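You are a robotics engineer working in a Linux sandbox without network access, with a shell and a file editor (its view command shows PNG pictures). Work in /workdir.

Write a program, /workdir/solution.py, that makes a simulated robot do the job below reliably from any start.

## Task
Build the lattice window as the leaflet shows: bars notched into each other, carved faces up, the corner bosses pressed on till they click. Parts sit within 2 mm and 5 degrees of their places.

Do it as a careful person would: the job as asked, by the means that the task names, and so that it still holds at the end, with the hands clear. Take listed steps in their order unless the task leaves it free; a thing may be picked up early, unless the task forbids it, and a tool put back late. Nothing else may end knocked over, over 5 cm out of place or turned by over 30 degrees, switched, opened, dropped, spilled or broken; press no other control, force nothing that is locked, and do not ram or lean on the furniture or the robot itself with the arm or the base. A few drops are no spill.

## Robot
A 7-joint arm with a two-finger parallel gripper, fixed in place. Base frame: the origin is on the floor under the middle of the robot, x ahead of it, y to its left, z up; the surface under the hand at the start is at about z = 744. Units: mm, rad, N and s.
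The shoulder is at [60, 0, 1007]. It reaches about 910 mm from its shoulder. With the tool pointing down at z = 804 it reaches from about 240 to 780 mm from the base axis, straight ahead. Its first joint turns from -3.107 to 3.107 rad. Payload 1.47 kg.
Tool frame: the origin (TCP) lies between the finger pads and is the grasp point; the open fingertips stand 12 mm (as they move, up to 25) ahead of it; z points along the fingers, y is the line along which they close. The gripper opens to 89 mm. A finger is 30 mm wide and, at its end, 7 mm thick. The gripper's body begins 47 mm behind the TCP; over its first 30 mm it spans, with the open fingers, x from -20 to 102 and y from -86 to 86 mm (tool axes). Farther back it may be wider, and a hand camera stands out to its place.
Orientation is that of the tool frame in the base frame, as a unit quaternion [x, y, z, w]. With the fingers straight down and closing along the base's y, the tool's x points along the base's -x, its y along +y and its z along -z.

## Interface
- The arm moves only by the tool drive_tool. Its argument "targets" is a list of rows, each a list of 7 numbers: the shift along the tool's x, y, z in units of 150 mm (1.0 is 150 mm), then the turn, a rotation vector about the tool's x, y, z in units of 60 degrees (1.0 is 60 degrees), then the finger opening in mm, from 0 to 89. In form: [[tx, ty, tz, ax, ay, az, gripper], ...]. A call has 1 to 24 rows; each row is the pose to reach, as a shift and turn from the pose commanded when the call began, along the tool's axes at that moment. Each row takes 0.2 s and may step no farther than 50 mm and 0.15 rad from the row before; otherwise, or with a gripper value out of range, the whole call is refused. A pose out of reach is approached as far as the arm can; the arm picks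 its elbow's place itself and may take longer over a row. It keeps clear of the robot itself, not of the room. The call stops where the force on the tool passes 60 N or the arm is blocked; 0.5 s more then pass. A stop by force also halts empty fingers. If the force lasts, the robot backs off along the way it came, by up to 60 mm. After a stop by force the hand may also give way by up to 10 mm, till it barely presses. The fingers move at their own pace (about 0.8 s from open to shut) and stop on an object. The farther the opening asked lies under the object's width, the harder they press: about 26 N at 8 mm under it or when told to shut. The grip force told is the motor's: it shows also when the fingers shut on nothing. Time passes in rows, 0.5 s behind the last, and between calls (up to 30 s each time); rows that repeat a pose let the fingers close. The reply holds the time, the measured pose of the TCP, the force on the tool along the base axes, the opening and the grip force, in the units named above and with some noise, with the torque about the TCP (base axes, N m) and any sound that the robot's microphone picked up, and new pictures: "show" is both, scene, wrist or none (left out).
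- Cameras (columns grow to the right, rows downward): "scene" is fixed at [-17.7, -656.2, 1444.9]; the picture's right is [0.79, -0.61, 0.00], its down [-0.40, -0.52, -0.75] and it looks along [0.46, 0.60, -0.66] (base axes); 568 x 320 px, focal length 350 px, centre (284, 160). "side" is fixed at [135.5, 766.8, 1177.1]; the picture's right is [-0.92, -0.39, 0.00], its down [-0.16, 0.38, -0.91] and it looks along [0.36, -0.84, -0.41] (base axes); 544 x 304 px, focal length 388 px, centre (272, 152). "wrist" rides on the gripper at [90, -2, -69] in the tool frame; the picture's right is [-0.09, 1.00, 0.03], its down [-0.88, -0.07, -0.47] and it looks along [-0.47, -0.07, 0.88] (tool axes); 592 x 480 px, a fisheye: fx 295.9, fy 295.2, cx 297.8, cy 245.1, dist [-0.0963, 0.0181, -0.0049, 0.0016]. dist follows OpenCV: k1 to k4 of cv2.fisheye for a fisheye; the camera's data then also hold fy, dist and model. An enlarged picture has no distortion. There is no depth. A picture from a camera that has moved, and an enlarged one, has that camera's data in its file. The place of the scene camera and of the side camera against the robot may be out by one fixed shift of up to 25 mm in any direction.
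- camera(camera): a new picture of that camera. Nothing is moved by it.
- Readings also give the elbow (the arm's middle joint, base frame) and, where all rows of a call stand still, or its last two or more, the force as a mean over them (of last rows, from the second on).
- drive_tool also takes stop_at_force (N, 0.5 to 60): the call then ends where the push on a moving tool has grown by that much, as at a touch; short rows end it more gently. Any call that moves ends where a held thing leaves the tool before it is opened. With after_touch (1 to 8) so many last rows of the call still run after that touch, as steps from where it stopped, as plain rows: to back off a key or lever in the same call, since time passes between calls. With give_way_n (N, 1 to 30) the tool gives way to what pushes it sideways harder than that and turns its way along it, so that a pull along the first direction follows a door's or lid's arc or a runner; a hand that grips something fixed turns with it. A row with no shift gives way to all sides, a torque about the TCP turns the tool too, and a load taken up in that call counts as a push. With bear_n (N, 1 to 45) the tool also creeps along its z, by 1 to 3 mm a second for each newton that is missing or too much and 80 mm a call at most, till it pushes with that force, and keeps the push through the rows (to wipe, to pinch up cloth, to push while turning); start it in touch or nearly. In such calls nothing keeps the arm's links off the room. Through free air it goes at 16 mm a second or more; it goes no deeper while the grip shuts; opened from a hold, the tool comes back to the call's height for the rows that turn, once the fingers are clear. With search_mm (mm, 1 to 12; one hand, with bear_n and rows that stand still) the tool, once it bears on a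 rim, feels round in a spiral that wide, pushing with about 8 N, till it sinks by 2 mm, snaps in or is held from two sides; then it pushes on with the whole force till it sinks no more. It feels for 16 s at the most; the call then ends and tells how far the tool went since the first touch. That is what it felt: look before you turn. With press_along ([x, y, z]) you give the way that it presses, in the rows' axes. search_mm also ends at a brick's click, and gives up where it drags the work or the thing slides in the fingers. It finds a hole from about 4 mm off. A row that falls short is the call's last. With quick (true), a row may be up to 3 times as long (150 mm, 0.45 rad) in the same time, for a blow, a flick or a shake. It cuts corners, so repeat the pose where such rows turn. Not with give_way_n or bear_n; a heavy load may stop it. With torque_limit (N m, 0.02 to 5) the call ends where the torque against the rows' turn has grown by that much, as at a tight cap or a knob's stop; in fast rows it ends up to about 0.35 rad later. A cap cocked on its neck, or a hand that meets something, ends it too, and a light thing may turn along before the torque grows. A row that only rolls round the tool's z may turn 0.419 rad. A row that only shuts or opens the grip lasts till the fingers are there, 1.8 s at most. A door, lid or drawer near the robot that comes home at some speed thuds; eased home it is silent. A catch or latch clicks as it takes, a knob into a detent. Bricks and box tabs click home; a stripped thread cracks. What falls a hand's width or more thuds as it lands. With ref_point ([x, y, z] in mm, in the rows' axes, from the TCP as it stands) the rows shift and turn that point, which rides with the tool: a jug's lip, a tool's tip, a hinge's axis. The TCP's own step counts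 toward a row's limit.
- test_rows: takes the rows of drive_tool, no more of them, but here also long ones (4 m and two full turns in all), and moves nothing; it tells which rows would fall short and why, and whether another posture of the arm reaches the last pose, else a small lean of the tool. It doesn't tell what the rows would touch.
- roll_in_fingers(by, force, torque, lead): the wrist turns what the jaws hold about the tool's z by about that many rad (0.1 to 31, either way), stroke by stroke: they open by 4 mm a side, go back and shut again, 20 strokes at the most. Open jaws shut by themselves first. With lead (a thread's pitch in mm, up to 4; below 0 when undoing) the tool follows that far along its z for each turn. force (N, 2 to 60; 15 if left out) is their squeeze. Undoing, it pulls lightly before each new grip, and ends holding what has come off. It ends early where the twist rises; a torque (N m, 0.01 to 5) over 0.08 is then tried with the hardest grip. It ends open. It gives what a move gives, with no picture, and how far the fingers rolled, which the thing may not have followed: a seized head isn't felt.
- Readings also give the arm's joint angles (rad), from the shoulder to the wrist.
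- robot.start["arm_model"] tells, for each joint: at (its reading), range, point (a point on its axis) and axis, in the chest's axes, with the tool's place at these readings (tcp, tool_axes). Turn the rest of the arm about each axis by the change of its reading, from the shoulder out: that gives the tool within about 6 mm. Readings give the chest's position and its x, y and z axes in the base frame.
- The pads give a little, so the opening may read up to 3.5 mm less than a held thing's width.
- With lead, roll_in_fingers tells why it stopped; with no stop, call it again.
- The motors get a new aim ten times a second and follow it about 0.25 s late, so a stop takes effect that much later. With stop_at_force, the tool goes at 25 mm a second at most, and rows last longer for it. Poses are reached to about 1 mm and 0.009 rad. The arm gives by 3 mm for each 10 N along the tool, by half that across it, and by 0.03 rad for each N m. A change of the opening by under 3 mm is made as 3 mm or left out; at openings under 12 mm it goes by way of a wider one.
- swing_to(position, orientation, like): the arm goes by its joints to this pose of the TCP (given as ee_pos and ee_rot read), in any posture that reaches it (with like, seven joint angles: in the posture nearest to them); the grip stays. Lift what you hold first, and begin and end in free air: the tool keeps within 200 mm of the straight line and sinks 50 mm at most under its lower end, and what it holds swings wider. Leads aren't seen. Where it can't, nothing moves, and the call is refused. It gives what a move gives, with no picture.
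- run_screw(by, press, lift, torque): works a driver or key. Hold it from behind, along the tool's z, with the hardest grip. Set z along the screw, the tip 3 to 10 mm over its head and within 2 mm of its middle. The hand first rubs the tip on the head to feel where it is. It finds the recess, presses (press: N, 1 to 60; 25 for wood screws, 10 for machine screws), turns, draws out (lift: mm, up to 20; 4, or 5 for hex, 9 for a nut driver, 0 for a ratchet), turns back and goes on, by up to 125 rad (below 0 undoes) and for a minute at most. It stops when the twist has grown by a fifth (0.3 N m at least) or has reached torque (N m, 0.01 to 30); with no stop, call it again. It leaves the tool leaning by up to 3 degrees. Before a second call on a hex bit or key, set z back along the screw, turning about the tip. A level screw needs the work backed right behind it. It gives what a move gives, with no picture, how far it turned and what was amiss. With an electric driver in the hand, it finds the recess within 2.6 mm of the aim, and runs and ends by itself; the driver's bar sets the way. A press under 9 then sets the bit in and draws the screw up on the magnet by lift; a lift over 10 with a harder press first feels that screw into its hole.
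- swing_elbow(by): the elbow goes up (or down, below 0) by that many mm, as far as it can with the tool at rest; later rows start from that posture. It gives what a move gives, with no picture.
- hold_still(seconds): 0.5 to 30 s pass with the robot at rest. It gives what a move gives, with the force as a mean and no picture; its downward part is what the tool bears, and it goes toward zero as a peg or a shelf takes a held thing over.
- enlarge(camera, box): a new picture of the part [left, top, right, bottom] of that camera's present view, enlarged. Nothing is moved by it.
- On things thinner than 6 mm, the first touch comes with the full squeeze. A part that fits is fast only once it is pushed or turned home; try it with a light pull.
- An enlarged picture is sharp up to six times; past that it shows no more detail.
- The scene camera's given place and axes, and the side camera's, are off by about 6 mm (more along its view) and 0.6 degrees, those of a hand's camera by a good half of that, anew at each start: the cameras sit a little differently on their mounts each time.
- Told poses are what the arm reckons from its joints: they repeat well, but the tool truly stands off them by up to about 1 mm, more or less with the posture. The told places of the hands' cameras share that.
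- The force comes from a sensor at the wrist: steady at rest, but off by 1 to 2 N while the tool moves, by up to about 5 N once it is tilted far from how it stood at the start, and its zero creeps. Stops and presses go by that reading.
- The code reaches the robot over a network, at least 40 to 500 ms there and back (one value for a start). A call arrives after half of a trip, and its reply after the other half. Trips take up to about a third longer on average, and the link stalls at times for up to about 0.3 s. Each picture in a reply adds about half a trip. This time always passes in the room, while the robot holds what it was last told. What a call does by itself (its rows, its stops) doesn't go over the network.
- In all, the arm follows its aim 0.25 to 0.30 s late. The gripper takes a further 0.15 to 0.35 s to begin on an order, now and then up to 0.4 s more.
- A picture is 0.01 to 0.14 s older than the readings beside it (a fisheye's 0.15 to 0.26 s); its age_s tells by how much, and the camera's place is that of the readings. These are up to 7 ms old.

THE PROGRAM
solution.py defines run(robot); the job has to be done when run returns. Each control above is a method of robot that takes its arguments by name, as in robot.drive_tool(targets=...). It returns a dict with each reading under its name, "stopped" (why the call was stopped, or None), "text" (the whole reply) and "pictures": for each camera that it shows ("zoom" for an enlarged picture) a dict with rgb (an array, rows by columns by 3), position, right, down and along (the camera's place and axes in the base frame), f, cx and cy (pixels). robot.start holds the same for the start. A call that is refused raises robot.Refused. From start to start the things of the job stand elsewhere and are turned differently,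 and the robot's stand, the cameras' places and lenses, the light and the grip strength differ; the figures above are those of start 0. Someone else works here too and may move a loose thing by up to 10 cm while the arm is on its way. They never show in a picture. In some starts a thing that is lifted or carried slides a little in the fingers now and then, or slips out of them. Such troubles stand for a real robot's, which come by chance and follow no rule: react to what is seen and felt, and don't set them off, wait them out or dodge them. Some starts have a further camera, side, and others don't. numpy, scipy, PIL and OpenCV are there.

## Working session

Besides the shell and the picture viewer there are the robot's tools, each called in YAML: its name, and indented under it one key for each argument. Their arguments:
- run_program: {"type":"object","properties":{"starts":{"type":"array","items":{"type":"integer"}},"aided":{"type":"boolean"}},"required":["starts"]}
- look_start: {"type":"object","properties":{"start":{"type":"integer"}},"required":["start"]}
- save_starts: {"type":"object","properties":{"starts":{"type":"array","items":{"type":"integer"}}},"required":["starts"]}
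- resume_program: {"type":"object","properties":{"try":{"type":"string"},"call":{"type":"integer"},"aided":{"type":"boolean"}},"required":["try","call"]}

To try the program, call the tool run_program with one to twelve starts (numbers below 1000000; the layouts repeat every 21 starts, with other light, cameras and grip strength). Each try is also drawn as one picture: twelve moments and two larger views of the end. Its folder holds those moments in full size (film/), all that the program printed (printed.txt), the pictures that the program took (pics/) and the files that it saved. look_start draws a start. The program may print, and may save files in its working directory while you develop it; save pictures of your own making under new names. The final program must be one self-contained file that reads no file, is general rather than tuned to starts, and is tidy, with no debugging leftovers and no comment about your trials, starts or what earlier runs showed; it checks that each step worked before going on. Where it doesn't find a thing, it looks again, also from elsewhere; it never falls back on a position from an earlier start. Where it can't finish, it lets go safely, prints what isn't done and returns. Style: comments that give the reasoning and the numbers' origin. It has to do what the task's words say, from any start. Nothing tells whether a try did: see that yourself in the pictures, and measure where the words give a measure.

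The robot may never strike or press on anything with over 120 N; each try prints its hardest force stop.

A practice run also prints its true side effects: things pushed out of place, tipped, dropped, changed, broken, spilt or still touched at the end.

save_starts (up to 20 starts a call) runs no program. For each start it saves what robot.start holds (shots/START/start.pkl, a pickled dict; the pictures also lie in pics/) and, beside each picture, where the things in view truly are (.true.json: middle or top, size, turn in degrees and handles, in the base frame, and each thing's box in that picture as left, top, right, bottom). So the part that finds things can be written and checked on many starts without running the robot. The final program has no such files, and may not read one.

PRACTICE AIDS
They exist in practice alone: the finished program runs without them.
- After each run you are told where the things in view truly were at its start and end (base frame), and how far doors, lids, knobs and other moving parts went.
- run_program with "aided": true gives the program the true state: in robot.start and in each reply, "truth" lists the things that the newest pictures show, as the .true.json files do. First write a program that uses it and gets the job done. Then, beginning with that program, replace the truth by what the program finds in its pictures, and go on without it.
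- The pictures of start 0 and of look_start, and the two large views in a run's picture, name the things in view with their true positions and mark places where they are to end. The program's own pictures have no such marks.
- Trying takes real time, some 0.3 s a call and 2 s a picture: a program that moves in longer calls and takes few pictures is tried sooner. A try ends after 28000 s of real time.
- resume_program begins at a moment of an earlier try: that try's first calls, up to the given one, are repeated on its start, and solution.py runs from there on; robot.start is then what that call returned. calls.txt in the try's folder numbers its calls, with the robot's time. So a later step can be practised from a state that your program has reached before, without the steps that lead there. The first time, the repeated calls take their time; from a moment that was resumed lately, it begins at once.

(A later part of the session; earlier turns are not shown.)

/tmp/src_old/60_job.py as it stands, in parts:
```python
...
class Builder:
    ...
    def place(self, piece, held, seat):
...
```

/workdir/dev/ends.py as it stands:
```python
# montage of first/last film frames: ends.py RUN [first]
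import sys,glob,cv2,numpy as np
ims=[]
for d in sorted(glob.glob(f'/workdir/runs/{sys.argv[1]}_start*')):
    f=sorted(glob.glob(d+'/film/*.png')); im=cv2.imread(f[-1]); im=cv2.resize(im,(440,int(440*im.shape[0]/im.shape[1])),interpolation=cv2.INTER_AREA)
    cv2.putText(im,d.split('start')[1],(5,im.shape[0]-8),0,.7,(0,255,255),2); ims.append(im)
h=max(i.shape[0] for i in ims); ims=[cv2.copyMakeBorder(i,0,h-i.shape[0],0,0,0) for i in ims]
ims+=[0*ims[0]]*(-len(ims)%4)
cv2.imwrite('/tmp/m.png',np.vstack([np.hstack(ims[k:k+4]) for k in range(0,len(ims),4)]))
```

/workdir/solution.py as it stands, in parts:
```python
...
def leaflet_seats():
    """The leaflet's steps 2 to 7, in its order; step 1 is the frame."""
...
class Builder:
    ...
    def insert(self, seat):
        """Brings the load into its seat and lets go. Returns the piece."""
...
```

run_program:
  starts: [77,78,79,80,81,82,83,92,93,94,97]

```text
start 77: the program ran to its end; ended at 1440 s after 812 calls; force stops 0; side effects: none; picture: runs/042_start77/film.png
truly, at the start (base frame, mm): dark lattice bar middle [309.0, 196.0, 744.0], turned -95.0 degrees; pale lattice bar middle [363.0, -370.0, 744.0], turned 95.0 degrees; dark lattice bar middle [548.0, 148.0, 744.0], turned 0.0 degrees; pale lattice bar middle [537.0, 264.0, 744.0], turned 87.0 degrees; dark lattice bar middle [460.0, 283.0, 744.0], turned 98.0 degrees; pale lattice bar middle [406.0, 228.0, 744.0], turned -103.0 degrees; dark lattice bar middle [366.0, 273.0, 744.0], turned -92.0 degrees; pale lattice bar middle [718.0, 345.0, 744.0], turned -105.0 degrees; side moulding middle [403.0, -302.0, 742.0], turned -79.0 degrees; cross moulding middle [618.0, 327.0, 742.0], turned -105.0 degrees; side moulding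 middle [464.0, -395.0, 742.0], turned -81.0 degrees; cross moulding middle [536.0, -441.0, 742.0], turned -90.0 degrees; peacock crest middle [630.0, -271.0, 743.0], turned 35.0 degrees; corner boss middle [656.0, -355.0, 744.0], turned 172.0 degrees; corner boss middle [513.0, -248.0, 744.0], turned -119.0 degrees; corner boss middle [695.0, -33.0, 744.0], turned -179.0 degrees
truly, at the end (base frame, mm): dark lattice bar middle [404.0, -23.0, 753.0], turned 90.0 degrees; pale lattice bar middle [455.0, -74.0, 753.0], turned -180.0 degrees; dark lattice bar middle [438.0, -23.0, 753.0], turned -90.0 degrees; pale lattice bar middle [455.0, -6.0, 753.0], turned 0.0 degrees; dark lattice bar middle [473.0, -23.0, 753.0], turned 90.0 degrees; pale lattice bar middle [455.0, 29.0, 753.0], turned 180.0 degrees; dark lattice bar middle [507.0, -23.0, 753.0], turned 90.0 degrees; pale lattice bar middle [456.0, -40.0, 753.0], turned 180.0 degrees; side moulding middle [455.0, -116.0, 768.0], turned 0.0 degrees; cross moulding middle [550.0, -22.0, 768.0], turned 90.0 degrees; side moulding middle [455.0, 72.0, 768.0], turned 0.0 degrees; cross moulding middle [361.0, -22.0, 768.0], turned -90.0 degrees; peacock crest middle [597.0, -22.0, 769.0], turned -90.0 degrees; corner boss middle [362.0, -117.0, 783.0], turned -69.0 degrees; corner boss middle [550.0, -116.0, 783.0], turned 0.0 degrees; corner boss middle [549.0, 72.0, 783.0], turned -29.0 degrees
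crest: it is no longer where it lay
The lattice window is built.

start 78: the program ran to its end; ended at 1067 s after 827 calls; force stops 0; side effects: none; picture: runs/042_start78/film.png
truly, at the start (base frame, mm): dark lattice bar middle [695.0, 138.0, 749.0], turned -102.0 degrees; pale lattice bar middle [641.0, -1.0, 749.0], turned -5.0 degrees; dark lattice bar middle [542.0, 123.0, 749.0], turned 80.0 degrees; pale lattice bar middle [511.0, 121.0, 749.0], turned 81.0 degrees; dark lattice bar middle [842.0, 97.0, 749.0], turned -23.0 degrees; pale lattice bar middle [625.0, 156.0, 749.0], turned -101.0 degrees; dark lattice bar middle [467.0, -441.0, 749.0], turned 93.0 degrees; pale lattice bar middle [575.0, 117.0, 749.0], turned -97.0 degrees; side moulding middle [326.0, -434.0, 747.0], turned -104.0 degrees; cross moulding middle [434.0, 243.0, 747.0], turned 96.0 degrees; side moulding middle [405.0, -440.0, 747.0], turned 88.0 degrees; cross moulding middle [615.0, -572.0, 747.0], turned -176.0 degrees; peacock crest middle [662.0, -507.0, 748.0], turned 5.0 degrees; corner boss middle [597.0, -357.0, 748.0], turned 147.0 degrees; corner boss middle [736.0, -71.0, 748.0], turned 156.0 degrees; corner boss middle [681.0, -338.0, 748.0], turned -105.0 degrees
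truly, at the end (base frame, mm): dark lattice bar middle [542.0, -158.0, 757.0], turned 82.0 degrees; pale lattice bar middle [499.0, -102.0, 757.0], turned -8.0 degrees; dark lattice bar middle [509.0, -154.0, 757.0], turned -98.0 degrees; pale lattice bar middle [495.0, -135.0, 757.0], turned -8.0 degrees; dark lattice bar middle [443.0, -145.0, 757.0], turned 82.0 degrees; pale lattice bar middle [486.0, -202.0, 757.0], turned 172.0 degrees; dark lattice bar middle [476.0, -149.0, 757.0], turned 82.0 degrees; pale lattice bar middle [490.0, -168.0, 757.0], turned 172.0 degrees; side moulding middle [505.0, -61.0, 772.0], turned -8.0 degrees; cross moulding middle [401.0, -139.0, 772.0], turned -98.0 degrees; side moulding middle [480.0, -243.0, 772.0], turned 172.0 degrees; cross moulding middle [584.0, -164.0, 772.0], turned 82.0 degrees; peacock crest middle [629.0, -170.0, 773.0], turned -97.0 degrees; corner boss middle [571.0, -256.0, 787.0], turned -101.0 degrees; corner boss middle [596.0, -73.0, 787.0], turned -62.0 degrees; corner boss middle [389.0, -231.0, 787.0], turned 37.0 degrees
The lattice window is built.

start 79: the program ran to its end; ended at 1603 s after 970 calls; force stops 0; side effects: none; picture: runs/042_start79/film.png
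truly, at the start (base frame, mm): dark lattice bar middle [333.0, 314.0, 741.0], turned 110.0 degrees; pale lattice bar middle [392.0, 283.0, 741.0], turned -88.0 degrees; dark lattice bar middle [438.0, 268.0, 741.0], turned -84.0 degrees; pale lattice bar middle [477.0, 311.0, 741.0], turned -76.0 degrees; dark lattice bar middle [514.0, 380.0, 741.0], turned 97.0 degrees; pale lattice bar middle [606.0, -244.0, 741.0], turned 112.0 degrees; dark lattice bar middle [746.0, 407.0, 741.0], turned -84.0 degrees; pale lattice bar middle [666.0, 365.0, 741.0], turned 109.0 degrees; side moulding middle [393.0, -245.0, 739.0], turned 105.0 degrees; cross moulding middle [456.0, -271.0, 739.0], turned -81.0 degrees; side moulding middle [574.0, 311.0, 739.0], turned -82.0 degrees; cross moulding middle [537.0, -323.0, 739.0], turned -100.0 degrees; peacock crest middle [716.0, -419.0, 740.0], turned -85.0 degrees; corner boss middle [510.0, 193.0, 740.0], turned -124.0 degrees; corner boss middle [667.0, -120.0, 740.0], turned 71.0 degrees; corner boss middle [678.0, -297.0, 740.0], turned -154.0 degrees
truly, at the end (base frame, mm): dark lattice bar middle [461.0, 5.0, 749.0], turned 88.0 degrees; pale lattice bar middle [478.0, 53.0, 749.0], turned -2.0 degrees; dark lattice bar middle [429.0, 6.0, 749.0], turned -92.0 degrees; pale lattice bar middle [477.0, 21.0, 749.0], turned 178.0 degrees; dark lattice bar middle [525.0, 3.0, 749.0], turned 88.0 degrees; pale lattice bar middle [475.0, -43.0, 749.0], turned 178.0 degrees; dark lattice bar middle [493.0, 4.0, 749.0], turned -92.0 degrees; pale lattice bar middle [476.0, -12.0, 749.0], turned -2.0 degrees; side moulding middle [474.0, -84.0, 763.0], turned 178.0 degrees; cross moulding middle [389.0, 8.0, 763.0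], turned 88.0 degrees; side moulding middle [480.0, 93.0, 763.0], turned 178.0 degrees; cross moulding middle [566.0, 2.0, 763.0], turned -92.0 degrees; peacock crest middle [610.0, 0.0, 764.0], turned -92.0 degrees; corner boss middle [568.0, 91.0, 777.0], turned 107.0 degrees; corner boss middle [563.0, -86.0, 777.0], turned -141.0 degrees; corner boss middle [386.0, -81.0, 777.0], turned -36.0 degrees
pale bar: it is no longer where it lay
crest: stopped in row 1: the held thing left the tool; the commanded pose is now the measured one
crest: stopped in row 7: the held thing left the tool; the commanded pose is now the measured one
The lattice window is built.

start 80: the program ran to its end; ended at 1146 s after 781 calls; force stops 0; side effects: none; picture: runs/042_start80/film.png
truly, at the start (base frame, mm): dark lattice bar middle [313.0, 306.0, 746.0], turned -70.0 degrees; pale lattice bar middle [513.0, 420.0, 746.0], turned 116.0 degrees; dark lattice bar middle [397.0, 396.0, 746.0], turned -83.0 degrees; pale lattice bar middle [443.0, -226.0, 746.0], turned 90.0 degrees; dark lattice bar middle [598.0, 355.0, 746.0], turned 93.0 degrees; pale lattice bar middle [660.0, 224.0, 746.0], turned 95.0 degrees; dark lattice bar middle [494.0, -223.0, 746.0], turned -84.0 degrees; pale lattice bar middle [340.0, 330.0, 746.0], turned -72.0 degrees; side moulding middle [373.0, -233.0, 744.0], turned -86.0 degrees; cross moulding middle [445.0, 348.0, 744.0], turned 86.0 degrees; side moulding middle [637.0, 468.0, 744.0], turned 107.0 degrees; cross moulding middle [597.0, -274.0, 744.0], turned -82.0 degrees; peacock crest middle [756.0, -299.0, 745.0], turned 63.0 degrees; corner boss middle [666.0, 75.0, 746.0], turned 180.0 degrees; corner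 boss middle [642.0, -238.0, 746.0], turned -101.0 degrees; corner boss middle [673.0, -153.0, 746.0], turned 65.0 degrees
truly, at the end (base frame, mm): dark lattice bar middle [407.0, 56.0, 755.0], turned -84.0 degrees; pale lattice bar middle [460.0, 44.0, 755.0], turned 6.0 degrees; dark lattice bar middle [441.0, 59.0, 755.0], turned -84.0 degrees; pale lattice bar middle [464.0, 10.0, 755.0], turned -174.0 degrees; dark lattice bar middle [509.0, 67.0, 755.0], turned 96.0 degrees; pale lattice bar middle [453.0, 113.0, 755.0], turned 6.0 degrees; dark lattice bar middle [475.0, 63.0, 755.0], turned 96.0 degrees; pale lattice bar middle [456.0, 78.0, 755.0], turned -174.0 degrees; side moulding middle [468.0, -32.0, 770.0], turned 6.0 degrees; cross moulding middle [552.0, 71.0, 770.0], turned 96.0 degrees; side moulding middle [448.0, 156.0, 770.0], turned 6.0 degrees; cross moulding middle [364.0, 52.0, 770.0], turned 96.0 degrees; peacock crest middle [599.0, 77.0, 771.0], turned -84.0 degrees; corner boss middle [562.0, -23.0, 785.0], turned 124.0 degrees; corner boss middle [354.0, 145.0, 785.0], turned -156.0 degrees; corner boss middle [374.0, -43.0, 785.0], turned -169.0 degrees
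crest: it is no longer where it lay
The lattice window is built.

start 81: the program ran to its end; ended at 1249 s after 849 calls; force stops 0; side effects: none; picture: runs/042_start81/film.png
truly, at the start (base frame, mm): dark lattice bar middle [450.0, 101.0, 757.0], turned -107.0 degrees; pale lattice bar middle [472.0, 78.0, 757.0], turned -106.0 degrees; dark lattice bar middle [533.0, -610.0, 757.0], turned 77.0 degrees; pale lattice bar middle [350.0, -538.0, 757.0], turned 56.0 degrees; dark lattice bar middle [569.0, 45.0, 757.0], turned 74.0 degrees; pale lattice bar middle [691.0, 34.0, 757.0], turned -106.0 degrees; dark lattice bar middle [423.0, 123.0, 757.0], turned 74.0 degrees; pale lattice bar middle [334.0, -436.0, 757.0], turned 86.0 degrees; side moulding middle [790.0, 69.0, 755.0], turned -121.0 degrees; cross moulding middle [649.0, 98.0, 755.0], turned 77.0 degrees; side moulding middle [701.0, -179.0, 755.0], turned 71.0 degrees; cross moulding middle [547.0, 116.0, 755.0], turned 74.0 degrees; peacock crest middle [651.0, -505.0, 756.0], turned -176.0 degrees; corner boss middle [386.0, -575.0, 757.0], turned 79.0 degrees; corner boss middle [273.0, -528.0, 757.0], turned 110.0 degrees; corner boss middle [566.0, -412.0, 757.0], turned 107.0 degrees
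truly, at the end (base frame, mm): dark lattice bar middle [448.0, -185.0, 765.0], turned 76.0 degrees; pale lattice bar middle [506.0, -150.0, 765.0], turned 166.0 degrees; dark lattice bar middle [541.0, -207.0, 765.0], turned 76.0 degrees; pale lattice bar middle [490.0, -212.0, 765.0], turned 166.0 degrees; dark lattice bar middle [510.0, -200.0, 765.0], turned -104.0 degrees; pale lattice bar middle [498.0, -181.0, 765.0], turned 166.0 degrees; dark lattice bar middle [478.0, -193.0, 765.0], turned -104.0 degrees; pale lattice bar middle [483.0, -243.0, 765.0], turned 167.0 degrees; side moulding middle [515.0, -111.0, 779.0], turned 166.0 degrees; cross moulding middle [580.0, -217.0, 779.0], turned 76.0 degrees; side moulding middle [474.0, -282.0, 779.0], turned 166.0 degrees; cross moulding middle [408.0, -175.0, 779.0], turned -103.0 degrees; peacock crest middle [623.0, -227.0, 780.0], turned -103.0 degrees; corner boss middle [429.0, -90.0, 793.0], turned 35.0 degrees; corner boss middle [600.0, -131.0, 793.0], turned 66.0 degrees; corner boss middle [559.0, -302.0, 793.0], turned -146.0 degrees
side moulding: it is no longer where it lay
The lattice window is built.

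start 82: the program ran to its end; ended at 1228 s after 791 calls; force stops 0; side effects: none; picture: runs/042_start82/film.png
truly, at the start (base frame, mm): dark lattice bar middle [330.0, 431.0, 757.0], turned 78.0 degrees; pale lattice bar middle [391.0, 373.0, 757.0], turned -86.0 degrees; dark lattice bar middle [561.0, -145.0, 757.0], turned 81.0 degrees; pale lattice bar middle [401.0, -185.0, 757.0], turned 97.0 degrees; dark lattice bar middle [525.0, 375.0, 757.0], turned -91.0 degrees; pale lattice bar middle [561.0, 387.0, 757.0], turned -86.0 degrees; dark lattice bar middle [602.0, 428.0, 757.0], turned -98.0 degrees; pale lattice bar middle [645.0, 469.0, 757.0], turned -96.0 degrees; side moulding middle [482.0, 436.0, 755.0], turned 96.0 degrees; cross moulding middle [434.0, 397.0, 755.0], turned 103.0 degrees; side moulding middle [510.0, -195.0, 755.0], turned -91.0 degrees; cross moulding middle [451.0, -213.0, 755.0], turned 96.0 degrees; peacock crest middle [715.0, -42.0, 756.0], turned -113.0 degrees; corner boss middle [342.0, -29.0, 757.0], turned 104.0 degrees; corner boss middle [711.0, 132.0, 757.0], turned 42.0 degrees; corner boss middle [760.0, -98.0, 757.0], turned -38.0 degrees
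truly, at the end (base frame, mm): dark lattice bar middle [445.0, 122.0, 765.0], turned 90.0 degrees; pale lattice bar middle [494.0, 170.0, 765.0], turned 180.0 degrees; dark lattice bar middle [542.0, 122.0, 765.0], turned 90.0 degrees; pale lattice bar middle [493.0, 73.0, 765.0], turned 180.0 degrees; dark lattice bar middle [510.0, 122.0, 765.0], turned -90.0 degrees; pale lattice bar middle [494.0, 138.0, 765.0], turned 179.0 degrees; dark lattice bar middle [477.0, 122.0, 765.0], turned -90.0 degrees; pale lattice bar middle [493.0, 106.0, 765.0], turned 180.0 degrees; side moulding middle [494.0, 211.0, 779.0], turned 180.0 degrees; cross moulding middle [405.0, 123.0, 779.0], turned 90.0 degrees; side moulding middle [493.0, 33.0, 779.0], turned 0.0 degrees; cross moulding middle [582.0, 122.0, 779.0], turned -90.0 degrees; peacock crest middle [626.0, 121.0, 780.0], turned -90.0 degrees; corner boss middle [404.0, 34.0, 793.0], turned -166.0 degrees; corner boss middle [582.0, 210.0, 793.0], turned -108.0 degrees; corner boss middle [581.0, 33.0, 793.0], turned 81.0 degrees
The lattice window is built.

start 83: the program ran to its end; ended at 1224 s after 836 calls; force stops 0; side effects: none; picture: runs/042_start83/film.png
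truly, at the start (base frame, mm): dark lattice bar middle [432.0, 270.0, 745.0], turned 80.0 degrees; pale lattice bar middle [610.0, 216.0, 745.0], turned 70.0 degrees; dark lattice bar middle [733.0, 243.0, 745.0], turned 65.0 degrees; pale lattice bar middle [736.0, 60.0, 745.0], turned -92.0 degrees; dark lattice bar middle [488.0, 249.0, 745.0], turned -93.0 degrees; pale lattice bar middle [642.0, 199.0, 745.0], turned -114.0 degrees; dark lattice bar middle [688.0, 52.0, 745.0], turned -94.0 degrees; pale lattice bar middle [542.0, 258.0, 745.0], turned 92.0 degrees; side moulding middle [361.0, -386.0, 743.0], turned -89.0 degrees; cross moulding middle [692.0, -398.0, 743.0], turned -4.0 degrees; side moulding middle [439.0, -405.0, 743.0], turned 109.0 degrees; cross moulding middle [514.0, -372.0, 743.0], turned -83.0 degrees; peacock crest middle [763.0, -350.0, 744.0], turned -107.0 degrees; corner boss middle [603.0, -328.0, 745.0], turned 159.0 degrees; corner boss middle [442.0, -228.0, 745.0], turned 146.0 degrees; corner boss middle [700.0, -262.0, 745.0], turned 37.0 degrees
truly, at the end (base frame, mm): dark lattice bar middle [471.0, -60.0, 752.0], turned -83.0 degrees; pale lattice bar middle [517.0, -69.0, 752.0], turned 7.0 degrees; dark lattice bar middle [530.0, -52.0, 752.0], turned -83.0 degrees; pale lattice bar middle [514.0, -39.0, 752.0], turned -173.0 degrees; dark lattice bar middle [501.0, -56.0, 752.0], turned 97.0 degrees; pale lattice bar middle [510.0, -10.0, 752.0], turned -173.0 degrees; dark lattice bar middle [560.0, -49.0, 752.0], turned 97.0 degrees; pale lattice bar middle [521.0, -99.0, 752.0], turned 7.0 degrees; side moulding middle [505.0, 28.0, 766.0], turned 7.0 degrees; cross moulding middle [598.0, -45.0, 766.0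], turned -83.0 degrees; side moulding middle [525.0, -137.0, 766.0], turned -173.0 degrees; cross moulding middle [434.0, -64.0, 766.0], turned -83.0 degrees; peacock crest middle [638.0, -40.0, 767.0], turned -83.0 degrees; corner boss middle [607.0, -127.0, 779.0], turned -74.0 degrees; corner boss middle [443.0, -146.0, 779.0], turned -88.0 degrees; corner boss middle [587.0, 37.0, 779.0], turned -166.0 degrees
crest: it is no longer where it lay
The lattice window is built.

start 92: the program ran to its end; ended at 1221 s after 887 calls; force stops 0; side effects: none; picture: runs/042_start92/film.png
truly, at the start (base frame, mm): dark lattice bar middle [365.0, 403.0, 755.0], turned 92.0 degrees; pale lattice bar middle [569.0, -191.0, 755.0], turned -78.0 degrees; dark lattice bar middle [721.0, 282.0, 755.0], turned -95.0 degrees; pale lattice bar middle [516.0, -205.0, 755.0], turned -72.0 degrees; dark lattice bar middle [629.0, -168.0, 755.0], turned 100.0 degrees; pale lattice bar middle [611.0, 373.0, 755.0], turned -86.0 degrees; dark lattice bar middle [643.0, 378.0, 755.0], turned -89.0 degrees; pale lattice bar middle [426.0, 349.0, 755.0], turned 100.0 degrees; side moulding middle [531.0, 421.0, 753.0], turned -83.0 degrees; cross moulding middle [440.0, -206.0, 753.0], turned 99.0 degrees; side moulding middle [485.0, 374.0, 753.0], turned 92.0 degrees; cross moulding middle [773.0, 423.0, 753.0], turned -94.0 degrees; peacock crest middle [775.0, -249.0, 754.0], turned -72.0 degrees; corner boss middle [717.0, 147.0, 755.0], turned -6.0 degrees; corner boss middle [682.0, -305.0, 755.0], turned -70.0 degrees; corner boss middle [768.0, 27.0, 755.0], turned 99.0 degrees
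truly, at the end (base frame, mm): dark lattice bar middle [498.0, 76.0, 764.0], turned 97.0 degrees; pale lattice bar middle [553.0, 33.0, 764.0], turned 7.0 degrees; dark lattice bar middle [530.0, 80.0, 764.0], turned -83.0 degrees; pale lattice bar middle [549.0, 66.0, 764.0], turned 7.0 degrees; dark lattice bar middle [596.0, 88.0, 764.0], turned -83.0 degrees; pale lattice bar middle [545.0, 99.0, 764.0], turned -173.0 degrees; dark lattice bar middle [563.0, 85.0, 764.0], turned -83.0 degrees; pale lattice bar middle [541.0, 131.0, 764.0], turned 7.0 degrees; side moulding middle [558.0, -8.0, 778.0], turned -173.0 degrees; cross moulding middle [456.0, 71.0, 778.0], turned -83.0 degrees; side moulding middle [536.0, 172.0, 778.0], turned 7.0 degrees; cross moulding middle [638.0, 93.0, 778.0], turned -83.0 degrees; peacock crest middle [681.0, 98.0, 779.0], turned -83.0 degrees; corner boss middle [626.0, 183.0, 793.0], turned -119.0 degrees; corner boss middle [445.0, 161.0, 793.0], turned -123.0 degrees; corner boss middle [467.0, -20.0, 793.0], turned 137.0 degrees
crest: it is no longer where it lay
The lattice window is built.

start 93: the program ran to its end; ended at 1460 s after 948 calls; force stops 0; side effects: none; picture: runs/042_start93/film.png
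truly, at the start (base frame, mm): dark lattice bar middle [560.0, -251.0, 742.0], turned -89.0 degrees; pale lattice bar middle [468.0, 327.0, 742.0], turned -94.0 degrees; dark lattice bar middle [700.0, 460.0, 742.0], turned 89.0 degrees; pale lattice bar middle [531.0, 266.0, 742.0], turned -91.0 degrees; dark lattice bar middle [808.0, 368.0, 742.0], turned -55.0 degrees; pale lattice bar middle [445.0, -256.0, 742.0], turned -88.0 degrees; dark lattice bar middle [655.0, 343.0, 742.0], turned -82.0 degrees; pale lattice bar middle [491.0, 265.0, 742.0], turned 86.0 degrees; side moulding middle [381.0, -303.0, 740.0], turned -84.0 degrees; cross moulding middle [597.0, 374.0, 740.0], turned -76.0 degrees; side moulding middle [507.0, -226.0, 740.0], turned -89.0 degrees; cross moulding middle [404.0, 283.0, 740.0], turned -82.0 degrees; peacock crest middle [634.0, -244.0, 741.0], turned 146.0 degrees; corner boss middle [600.0, -335.0, 741.0], turned 108.0 degrees; corner boss middle [822.0, -226.0, 741.0], turned 175.0 degrees; corner boss middle [690.0, -23.0, 741.0], turned -78.0 degrees
truly, at the end (base frame, mm): dark lattice bar middle [562.0, 18.0, 749.0], turned 88.0 degrees; pale lattice bar middle [516.0, 4.0, 749.0], turned 178.0 degrees; dark lattice bar middle [501.0, 20.0, 749.0], turned 88.0 degrees; pale lattice bar middle [517.0, 66.0, 749.0], turned 178.0 degrees; dark lattice bar middle [470.0, 21.0, 749.0], turned 88.0 degrees; pale lattice bar middle [515.0, -26.0, 749.0], turned -2.0 degrees; dark lattice bar middle [532.0, 19.0, 749.0], turned -92.0 degrees; pale lattice bar middle [517.0, 35.0, 749.0], turned -2.0 degrees; side moulding middle [519.0, 104.0, 763.0], turned -2.0 degrees; cross moulding middle [600.0, 17.0, 763.0],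 turned -92.0 degrees; side moulding middle [514.0, -65.0, 763.0], turned -2.0 degrees; cross moulding middle [433.0, 23.0, 763.0], turned -92.0 degrees; peacock crest middle [642.0, 15.0, 764.0], turned -92.0 degrees; corner boss middle [429.0, -62.0, 776.0], turned -165.0 degrees; corner boss middle [435.0, 107.0, 776.0], turned 114.0 degrees; corner boss middle [598.0, -67.0, 776.0], turned 40.0 degrees
dark bar: it is no longer where it lay
crest: it has slid in the fingers
The lattice window is built.

start 94: the program ran to its end; ended at 1280 s after 939 calls; force stops 0; side effects: none; picture: runs/042_start94/film.png
truly, at the start (base frame, mm): dark lattice bar middle [367.0, 164.0, 754.0], turned -98.0 degrees; pale lattice bar middle [343.0, -373.0, 754.0], turned 87.0 degrees; dark lattice bar middle [808.0, 120.0, 754.0], turned -180.0 degrees; pale lattice bar middle [508.0, 188.0, 754.0], turned -99.0 degrees; dark lattice bar middle [551.0, 191.0, 754.0], turned -98.0 degrees; pale lattice bar middle [589.0, 141.0, 754.0], turned -90.0 degrees; dark lattice bar middle [625.0, 206.0, 754.0], turned -81.0 degrees; pale lattice bar middle [462.0, 196.0, 754.0], turned 77.0 degrees; side moulding middle [459.0, -517.0, 752.0], turned 78.0 degrees; cross moulding middle [398.0, -424.0, 752.0], turned -94.0 degrees; side moulding middle [425.0, 245.0, 752.0], turned -105.0 degrees; cross moulding middle [531.0, -405.0, 752.0], turned -93.0 degrees; peacock crest middle [615.0, -339.0, 753.0], turned 138.0 degrees; corner boss middle [576.0, -375.0, 754.0], turned -151.0 degrees; corner boss middle [643.0, -427.0, 754.0], turned 138.0 degrees; corner boss middle [679.0, -139.0, 754.0], turned -155.0 degrees
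truly, at the end (base frame, mm): dark lattice bar middle [425.0, -119.0, 763.0], turned 87.0 degrees; pale lattice bar middle [473.0, -173.0, 763.0], turned 177.0 degrees; dark lattice bar middle [459.0, -121.0, 763.0], turned 87.0 degrees; pale lattice bar middle [477.0, -105.0, 763.0], turned 177.0 degrees; dark lattice bar middle [526.0, -125.0, 763.0], turned 87.0 degrees; pale lattice bar middle [478.0, -72.0, 763.0], turned 177.0 degrees; dark lattice bar middle [493.0, -124.0, 763.0], turned -93.0 degrees; pale lattice bar middle [475.0, -139.0, 763.0], turned -3.0 degrees; side moulding middle [471.0, -215.0, 777.0], turned 177.0 degrees; cross moulding middle [384.0, -117.0, 777.0], turned -93.0 degrees; side moulding middle [481.0, -29.0, 777.0], turned 177.0 degrees; cross moulding middle [569.0, -127.0, 777.0], turned -93.0 degrees; peacock crest middle [615.0, -130.0, 778.0], turned -93.0 degrees; corner boss middle [378.0, -210.0, 792.0], turned -34.0 degrees; corner boss middle [574.0, -35.0, 792.0], turned 74.0 degrees; corner boss middle [564.0, -220.0, 792.0], turned 77.0 degrees
pale bar: stopped in row 16: the held thing left the tool; the commanded pose is now the measured one
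The lattice window is built.

start 97: the program ran to its end; ended at 1551 s after 886 calls; force stops 0; side effects: none; picture: runs/042_start97/film.png
truly, at the start (base frame, mm): dark lattice bar middle [430.0, 330.0, 750.0], turned 81.0 degrees; pale lattice bar middle [467.0, 258.0, 750.0], turned -106.0 degrees; dark lattice bar middle [512.0, 254.0, 750.0], turned -102.0 degrees; pale lattice bar middle [521.0, -382.0, 750.0], turned 85.0 degrees; dark lattice bar middle [463.0, -404.0, 750.0], turned -102.0 degrees; pale lattice bar middle [632.0, 218.0, 750.0], turned -83.0 degrees; dark lattice bar middle [679.0, 211.0, 750.0], turned -94.0 degrees; pale lattice bar middle [585.0, 286.0, 750.0], turned 93.0 degrees; side moulding middle [362.0, -335.0, 747.0], turned -107.0 degrees; cross moulding middle [435.0, -331.0, 747.0], turned -99.0 degrees; side moulding middle [754.0, 170.0, 747.0], turned -113.0 degrees; cross moulding middle [896.0, 216.0, 747.0], turned -155.0 degrees; peacock crest middle [672.0, -424.0, 749.0], turned 76.0 degrees; corner boss middle [729.0, -453.0, 749.0], turned 65.0 degrees; corner boss middle [672.0, -490.0, 749.0], turned 80.0 degrees; corner boss middle [691.0, -134.0, 749.0], turned 19.0 degrees
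truly, at the end (base frame, mm): dark lattice bar middle [496.0, -50.0, 758.0], turned -96.0 degrees; pale lattice bar middle [515.0, -35.0, 758.0], turned 174.0 degrees; dark lattice bar middle [462.0, -47.0, 758.0], turned 84.0 degrees; pale lattice bar middle [508.0, -103.0, 758.0], turned 174.0 degrees; dark lattice bar middle [530.0, -54.0, 758.0], turned -96.0 degrees; pale lattice bar middle [519.0, -1.0, 758.0], turned -6.0 degrees; dark lattice bar middle [564.0, -57.0, 758.0], turned -96.0 degrees; pale lattice bar middle [511.0, -69.0, 758.0], turned -6.0 degrees; side moulding middle [503.0, -147.0, 773.0], turned -6.0 degrees; cross moulding middle [419.0, -42.0, 773.0], turned -96.0 degrees; side moulding middle [523.0, 41.0, 773.0], turned 174.0 degrees; cross moulding middle [608.0, -62.0, 773.0], turned 84.0 degrees; peacock crest middle [655.0, -67.0, 774.0], turned -96.0 degrees; corner boss middle [429.0, 51.0, 788.0], turned 0.0 degrees; corner boss middle [617.0, 32.0, 788.0], turned 12.0 degrees; corner boss middle [598.0, -156.0, 788.0], turned 102.0 degrees
dark bar: it is no longer where it lay
crest: it is no longer where it lay
The lattice window is built.
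```

```bash
cd /workdir; md5sum solution.py dev/final_041.txt runs/042_start97/solution.py; python3 dev/ends.py 042
python3 - <<'E'
import numpy as np
# true end middles (x,y,z,yaw): 8 bars (dark/pale alternating), side, cross, side, cross, crest, 3 bosses
D={
85:"457 -68 758 -100;511 -29 758 170;488 -72 758 81;506 -60 758 171;550 -83 758 -99;501 -91 758 170;519 -78 758 81;495 -121 758 -10;489 -160 772 -9;588 -89 772 -100;518 10 772 170;419 -62 772 80;630 -97 773 -100;433 23 786 0;404 -146 786 0;602 -5 786 0",
77:"404 -23 753 90;455 -74 753 -180;438 -23 753 -90;455 -6 753 0;473 -23 753 90;455 29 753 180;507 -23 753 90;456 -40 753 180;455 -116 768 0;550 -22 768 90;455 72 768 0;361 -22 768 -90;597 -22 769 -90;362 -117 783 0;550 -116 783 0;549 72 783 0",
78:"542 -158 757 82;499 -102 757 -8;509 -154 757 -98;495 -135 757 -8;443 -145 757 82;486 -202 757 172;476 -149 757 82;490 -168 757 172;505 -61 772 -8;401 -139 772 -98;480 -243 772 172;584 -164 772 82;629 -170 773 -97;571 -256 787 0;596 -73 787 0;389 -231 787 0",
79:"461 5 749 88;478 53 749 -2;429 6 749 -92;477 21 749 178;525 3 749 88;475 -43 749 178;493 4 749 -92;476 -12 749 -2;474 -84 763 178;389 8 763 88;480 93 763 178;566 2 763 -92;610 0 764 -92;568 91 777 0;563 -86 777 0;386 -81 777 0",
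80:"407 56 755 -84;460 44 755 6;441 59 755 -84;464 10 755 -174;509 67 755 96;453 113 755 6;475 63 755 96;456 78 755 -174;468 -32 770 6;552 71 770 96;448 156 770 6;364 52 770 96;599 77 771 -84;562 -23 785 0;354 145 785 0;374 -43 785 0",
81:"448 -185 765 76;506 -150 765 166;541 -207 765 76;490 -212 765 166;510 -200 765 -104;498 -181 765 166;478 -193 765 -104;483 -243 765 167;515 -111 779 166;580 -217 779 76;474 -282 779 166;408 -175 779 -103;623 -227 780 -103;429 -90 793 0;600 -131 793 0;559 -302 793 0",
82:"445 122 765 90;494 170 765 180;542 122 765 90;493 73 765 180;510 122 765 -90;494 138 765 179;477 122 765 -90;493 106 765 180;494 211 779 180;405 123 779 90;493 33 779 0;582 122 779 -90;626 121 780 -90;404 34 793 0;582 210 793 0;581 33 793 0",
83:"471 -60 752 -83;517 -69 752 7;530 -52 752 -83;514 -39 752 -173;501 -56 752 97;510 -10 752 -173;560 -49 752 97;521 -99 752 7;505 28 766 7;598 -45 766 -83;525 -137 766 -173;434 -64 766 -83;638 -40 767 -83;607 -127 779 0;443 -146 779 0;587 37 779 0",
92:"498 76 764 97;553 33 764 7;530 80 764 -83;549 66 764 7;596 88 764 -83;545 99 764 -173;563 85 764 -83;541 131 764 7;558 -8 778 -173;456 71 778 -83;536 172 778 7;638 93 778 -83;681 98 779 -83;626 183 793 0;445 161 793 0;467 -20 793 0",
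93:"562 18 749 88;516 4 749 178;501 20 749 88;517 66 749 178;470 21 749 88;515 -26 749 -2;532 19 749 -92;517 35 749 -2;519 104 763 -2;600 17 763 -92;514 -65 763 -2;433 23 763 -92;642 15 764 -92;429 -62 776 0;435 107 776 0;598 -67 776 0",
94:"425 -119 763 87;473 -173 763 177;459 -121 763 87;477 -105 763 177;526 -125 763 87;478 -72 763 177;493 -124 763 -93;475 -139 763 -3;471 -215 777 177;384 -117 777 -93;481 -29 777 177;569 -127 777 -93;615 -130 778 -93;378 -210 792 0;574 -35 792 0;564 -220 792 0",
97:"496 -50 758 -96;515 -35 758 174;462 -47 758 84;508 -103 758 174;530 -54 758 -96;519 -1 758 -6;564 -57 758 -96;511 -69 758 -6;503 -147 773 -6;419 -42 773 -96;523 41 773 174;608 -62 773 84;655 -67 774 -96;429 51 788 0;617 32 788 0;598 -156 788 0"}
import sys; sys.dont_write_bytecode=True; sys.path.insert(0,'/workdir')
import solution as S
seats=S.leaflet_seats()
kinds=[S.DARK,S.PALE]*4+[S.SIDE,S.CROSS]*2+[S.CREST]+[S.BOSS]*3
for n,t in D.items():
    a=np.array([r.split() for r in t.split(';')],float); p=a[:,0]+1j*a[:,1]
    c=p[:12].mean(); w=(p[12]-c)/(1j*S.CREST_Y)
    q=np.array([min((s.place[0]+1j*s.place[1] for s in seats if s.kind==k),key=lambda z:abs(c+w*z-pp)) for k,pp in zip(kinds,p)])
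    (c,w),*_=np.linalg.lstsq(np.c_[np.ones(16),q],p,rcond=None)
    yaw=np.degrees(np.angle(w)); want=np.array([90*(k in(S.PALE,S.SIDE)) for k in kinds[:13]])
    dy=(a[:13,3]-yaw-want+90)%180-90
    print(n,'scale %.3f'%abs(w),'worst xy %.1f'%abs(c+w*q-p).max(),'yaw %.1f'%abs(dy).max(),'distinct',len(set(zip(kinds,q))),'z/scale',np.round(np.unique(a[:,2]-a[0,2])/abs(w),1))
E
for d in runs/041_start* runs/042_start*; do echo "$d snaps $(grep -ci 'snap\|click' $d/calls.txt) thuds $(grep -ci thud $d/calls.txt)"; done; tail -3 runs/042_start97/calls.txt | cut -c1-200
```

```text
b82e47024c697de7b2b5e3b97905556a  solution.py
b82e47024c697de7b2b5e3b97905556a  dev/final_041.txt
b82e47024c697de7b2b5e3b97905556a  runs/042_start97/solution.py
85 scale 0.975 worst xy 0.9 yaw 0.5 distinct 16 z/scale [ 0.  14.4 15.4 28.7]
77 scale 1.070 worst xy 1.0 yaw 0.2 distinct 16 z/scale [ 0.  14.  14.9 28. ]
78 scale 1.046 worst xy 0.7 yaw 0.7 distinct 16 z/scale [ 0.  14.3 15.3 28.7]
79 scale 1.006 worst xy 0.8 yaw 0.2 distinct 16 z/scale [ 0.  13.9 14.9 27.8]
80 scale 1.074 worst xy 0.7 yaw 0.1 distinct 16 z/scale [ 0.  14.  14.9 27.9]
81 scale 1.001 worst xy 0.9 yaw 0.5 distinct 16 z/scale [ 0. 14. 15. 28.]
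82 scale 1.007 worst xy 0.7 yaw 0.6 distinct 16 z/scale [ 0.  13.9 14.9 27.8]
83 scale 0.937 worst xy 0.8 yaw 0.2 distinct 16 z/scale [ 0.  14.9 16.  28.8]
92 scale 1.033 worst xy 1.3 yaw 0.0 distinct 16 z/scale [ 0.  13.5 14.5 28.1]
93 scale 0.957 worst xy 1.0 yaw 0.1 distinct 16 z/scale [ 0.  14.6 15.7 28.2]
94 scale 1.056 worst xy 0.9 yaw 0.2 distinct 16 z/scale [ 0.  13.3 14.2 27.5]
97 scale 1.075 worst xy 0.9 yaw 0.1 distinct 16 z/scale [ 0.  14.  14.9 27.9]
runs/041_start85 snaps 0 thuds 0
runs/042_start77 snaps 0 thuds 0
runs/042_start78 snaps 0 thuds 0
runs/042_start79 snaps 0 thuds 0
runs/042_start80 snaps 0 thuds 0
runs/042_start81 snaps 0 thuds 0
runs/042_start82 snaps 0 thuds 0
runs/042_start83 snaps 0 thuds 0
runs/042_start92 snaps 0 thuds 0
runs/042_start93 snaps 0 thuds 0
runs/042_start94 snaps 0 thuds 0
runs/042_start97 snaps 0 thuds 0
884 1547.7 s drive_tool
885 1549.7 s drive_tool
886 1551.3 s drive_tool
```

View /tmp/m.png

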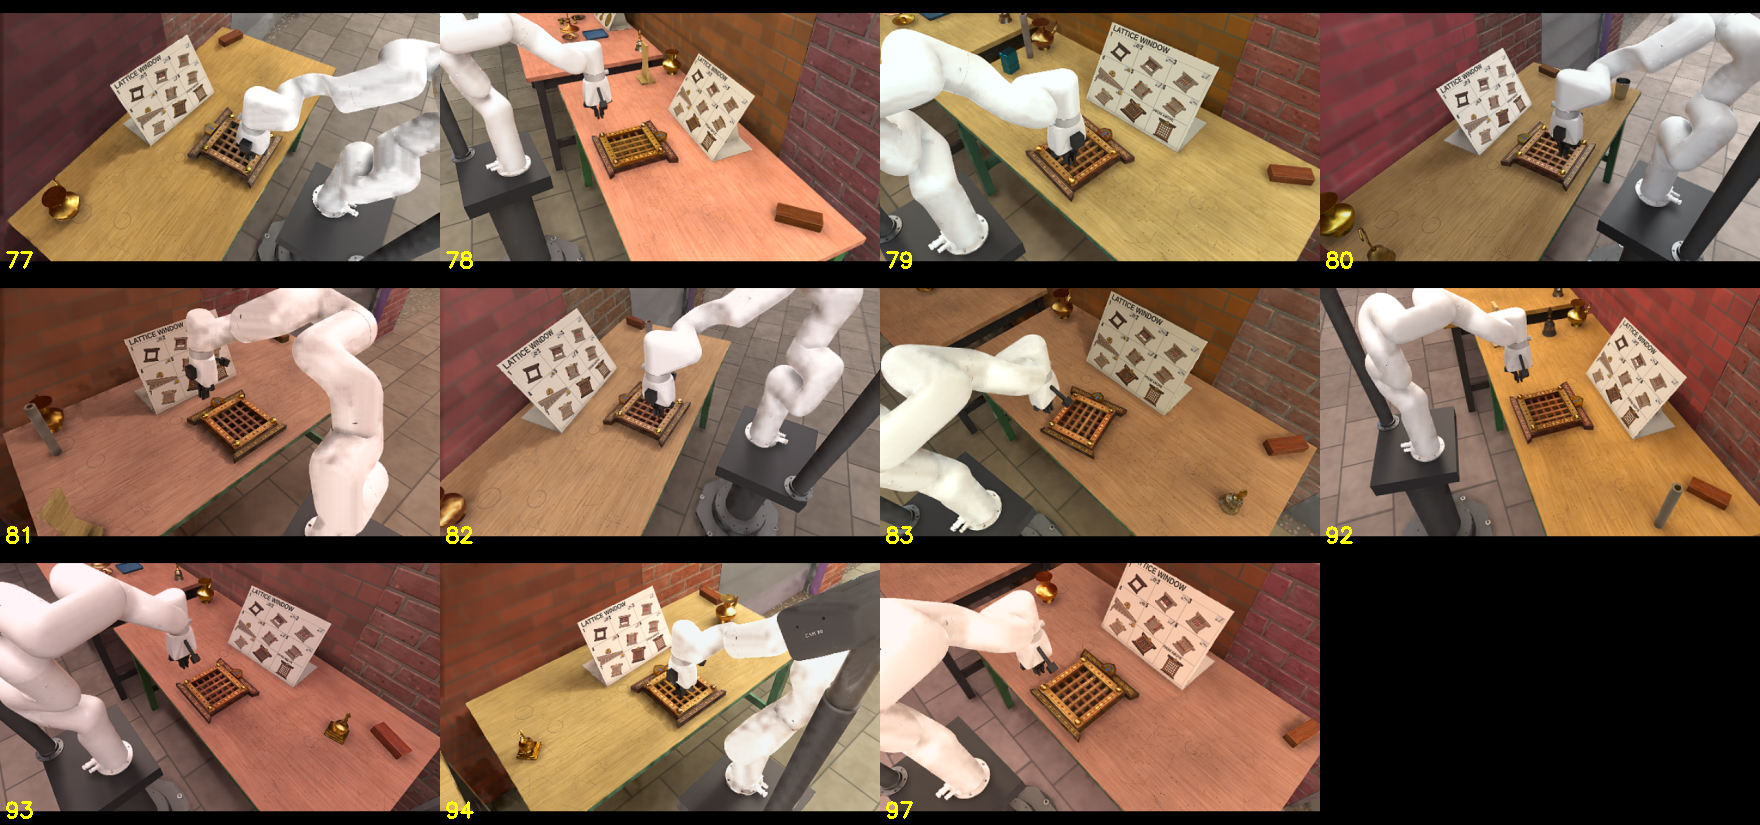

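```bash
cd /workdir && python3 dev/lint.py solution.py | grep -v shadows; grep -n "^import\|^from" solution.py; echo ---; grep -n -i "open(\|imread\|imwrite\|pickle\|truth\|DBG\|TODO\|trial\|start [0-9]\|run [0-9]" solution.py; echo ---; grep -n "clicks" solution.py; md5sum solution.py; rm -rf __pycache__
```

```text
2403 lines
19:import collections
20:import contextlib
21:import functools
22:import itertools
24:import cv2
25:import numpy as np
26:from scipy import ndimage
27:from scipy.spatial.transform import Rotation
---
---
13:4. Each seated piece is measured, and each boss pressed till it clicks. After a
739:        self.clicks = 0
762:        self.clicks += any(word in str(reply.get("heard")) for word in ("snap", "click"))
2293:        clicks, enough = arm.clicks, seat.drop * load.shape.scale + 3
2301:            if over < enough or arm.clicks > clicks or not radius:
2310:            # Every boss clicks once, be it while it is put on or under this press.
2311:            clicks = 1 + sum(other.kind == BOSS for other in scene.built)
2313:                              lambda push: push > (12 if arm.clicks >= clicks else 52))
2314:            if arm.clicks < clicks:
2316:            piece.pose, beside = seat.poses(scene.frame)[0], 0  # it clicks only on its pin
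b82e47024c697de7b2b5e3b97905556a  solution.py
```

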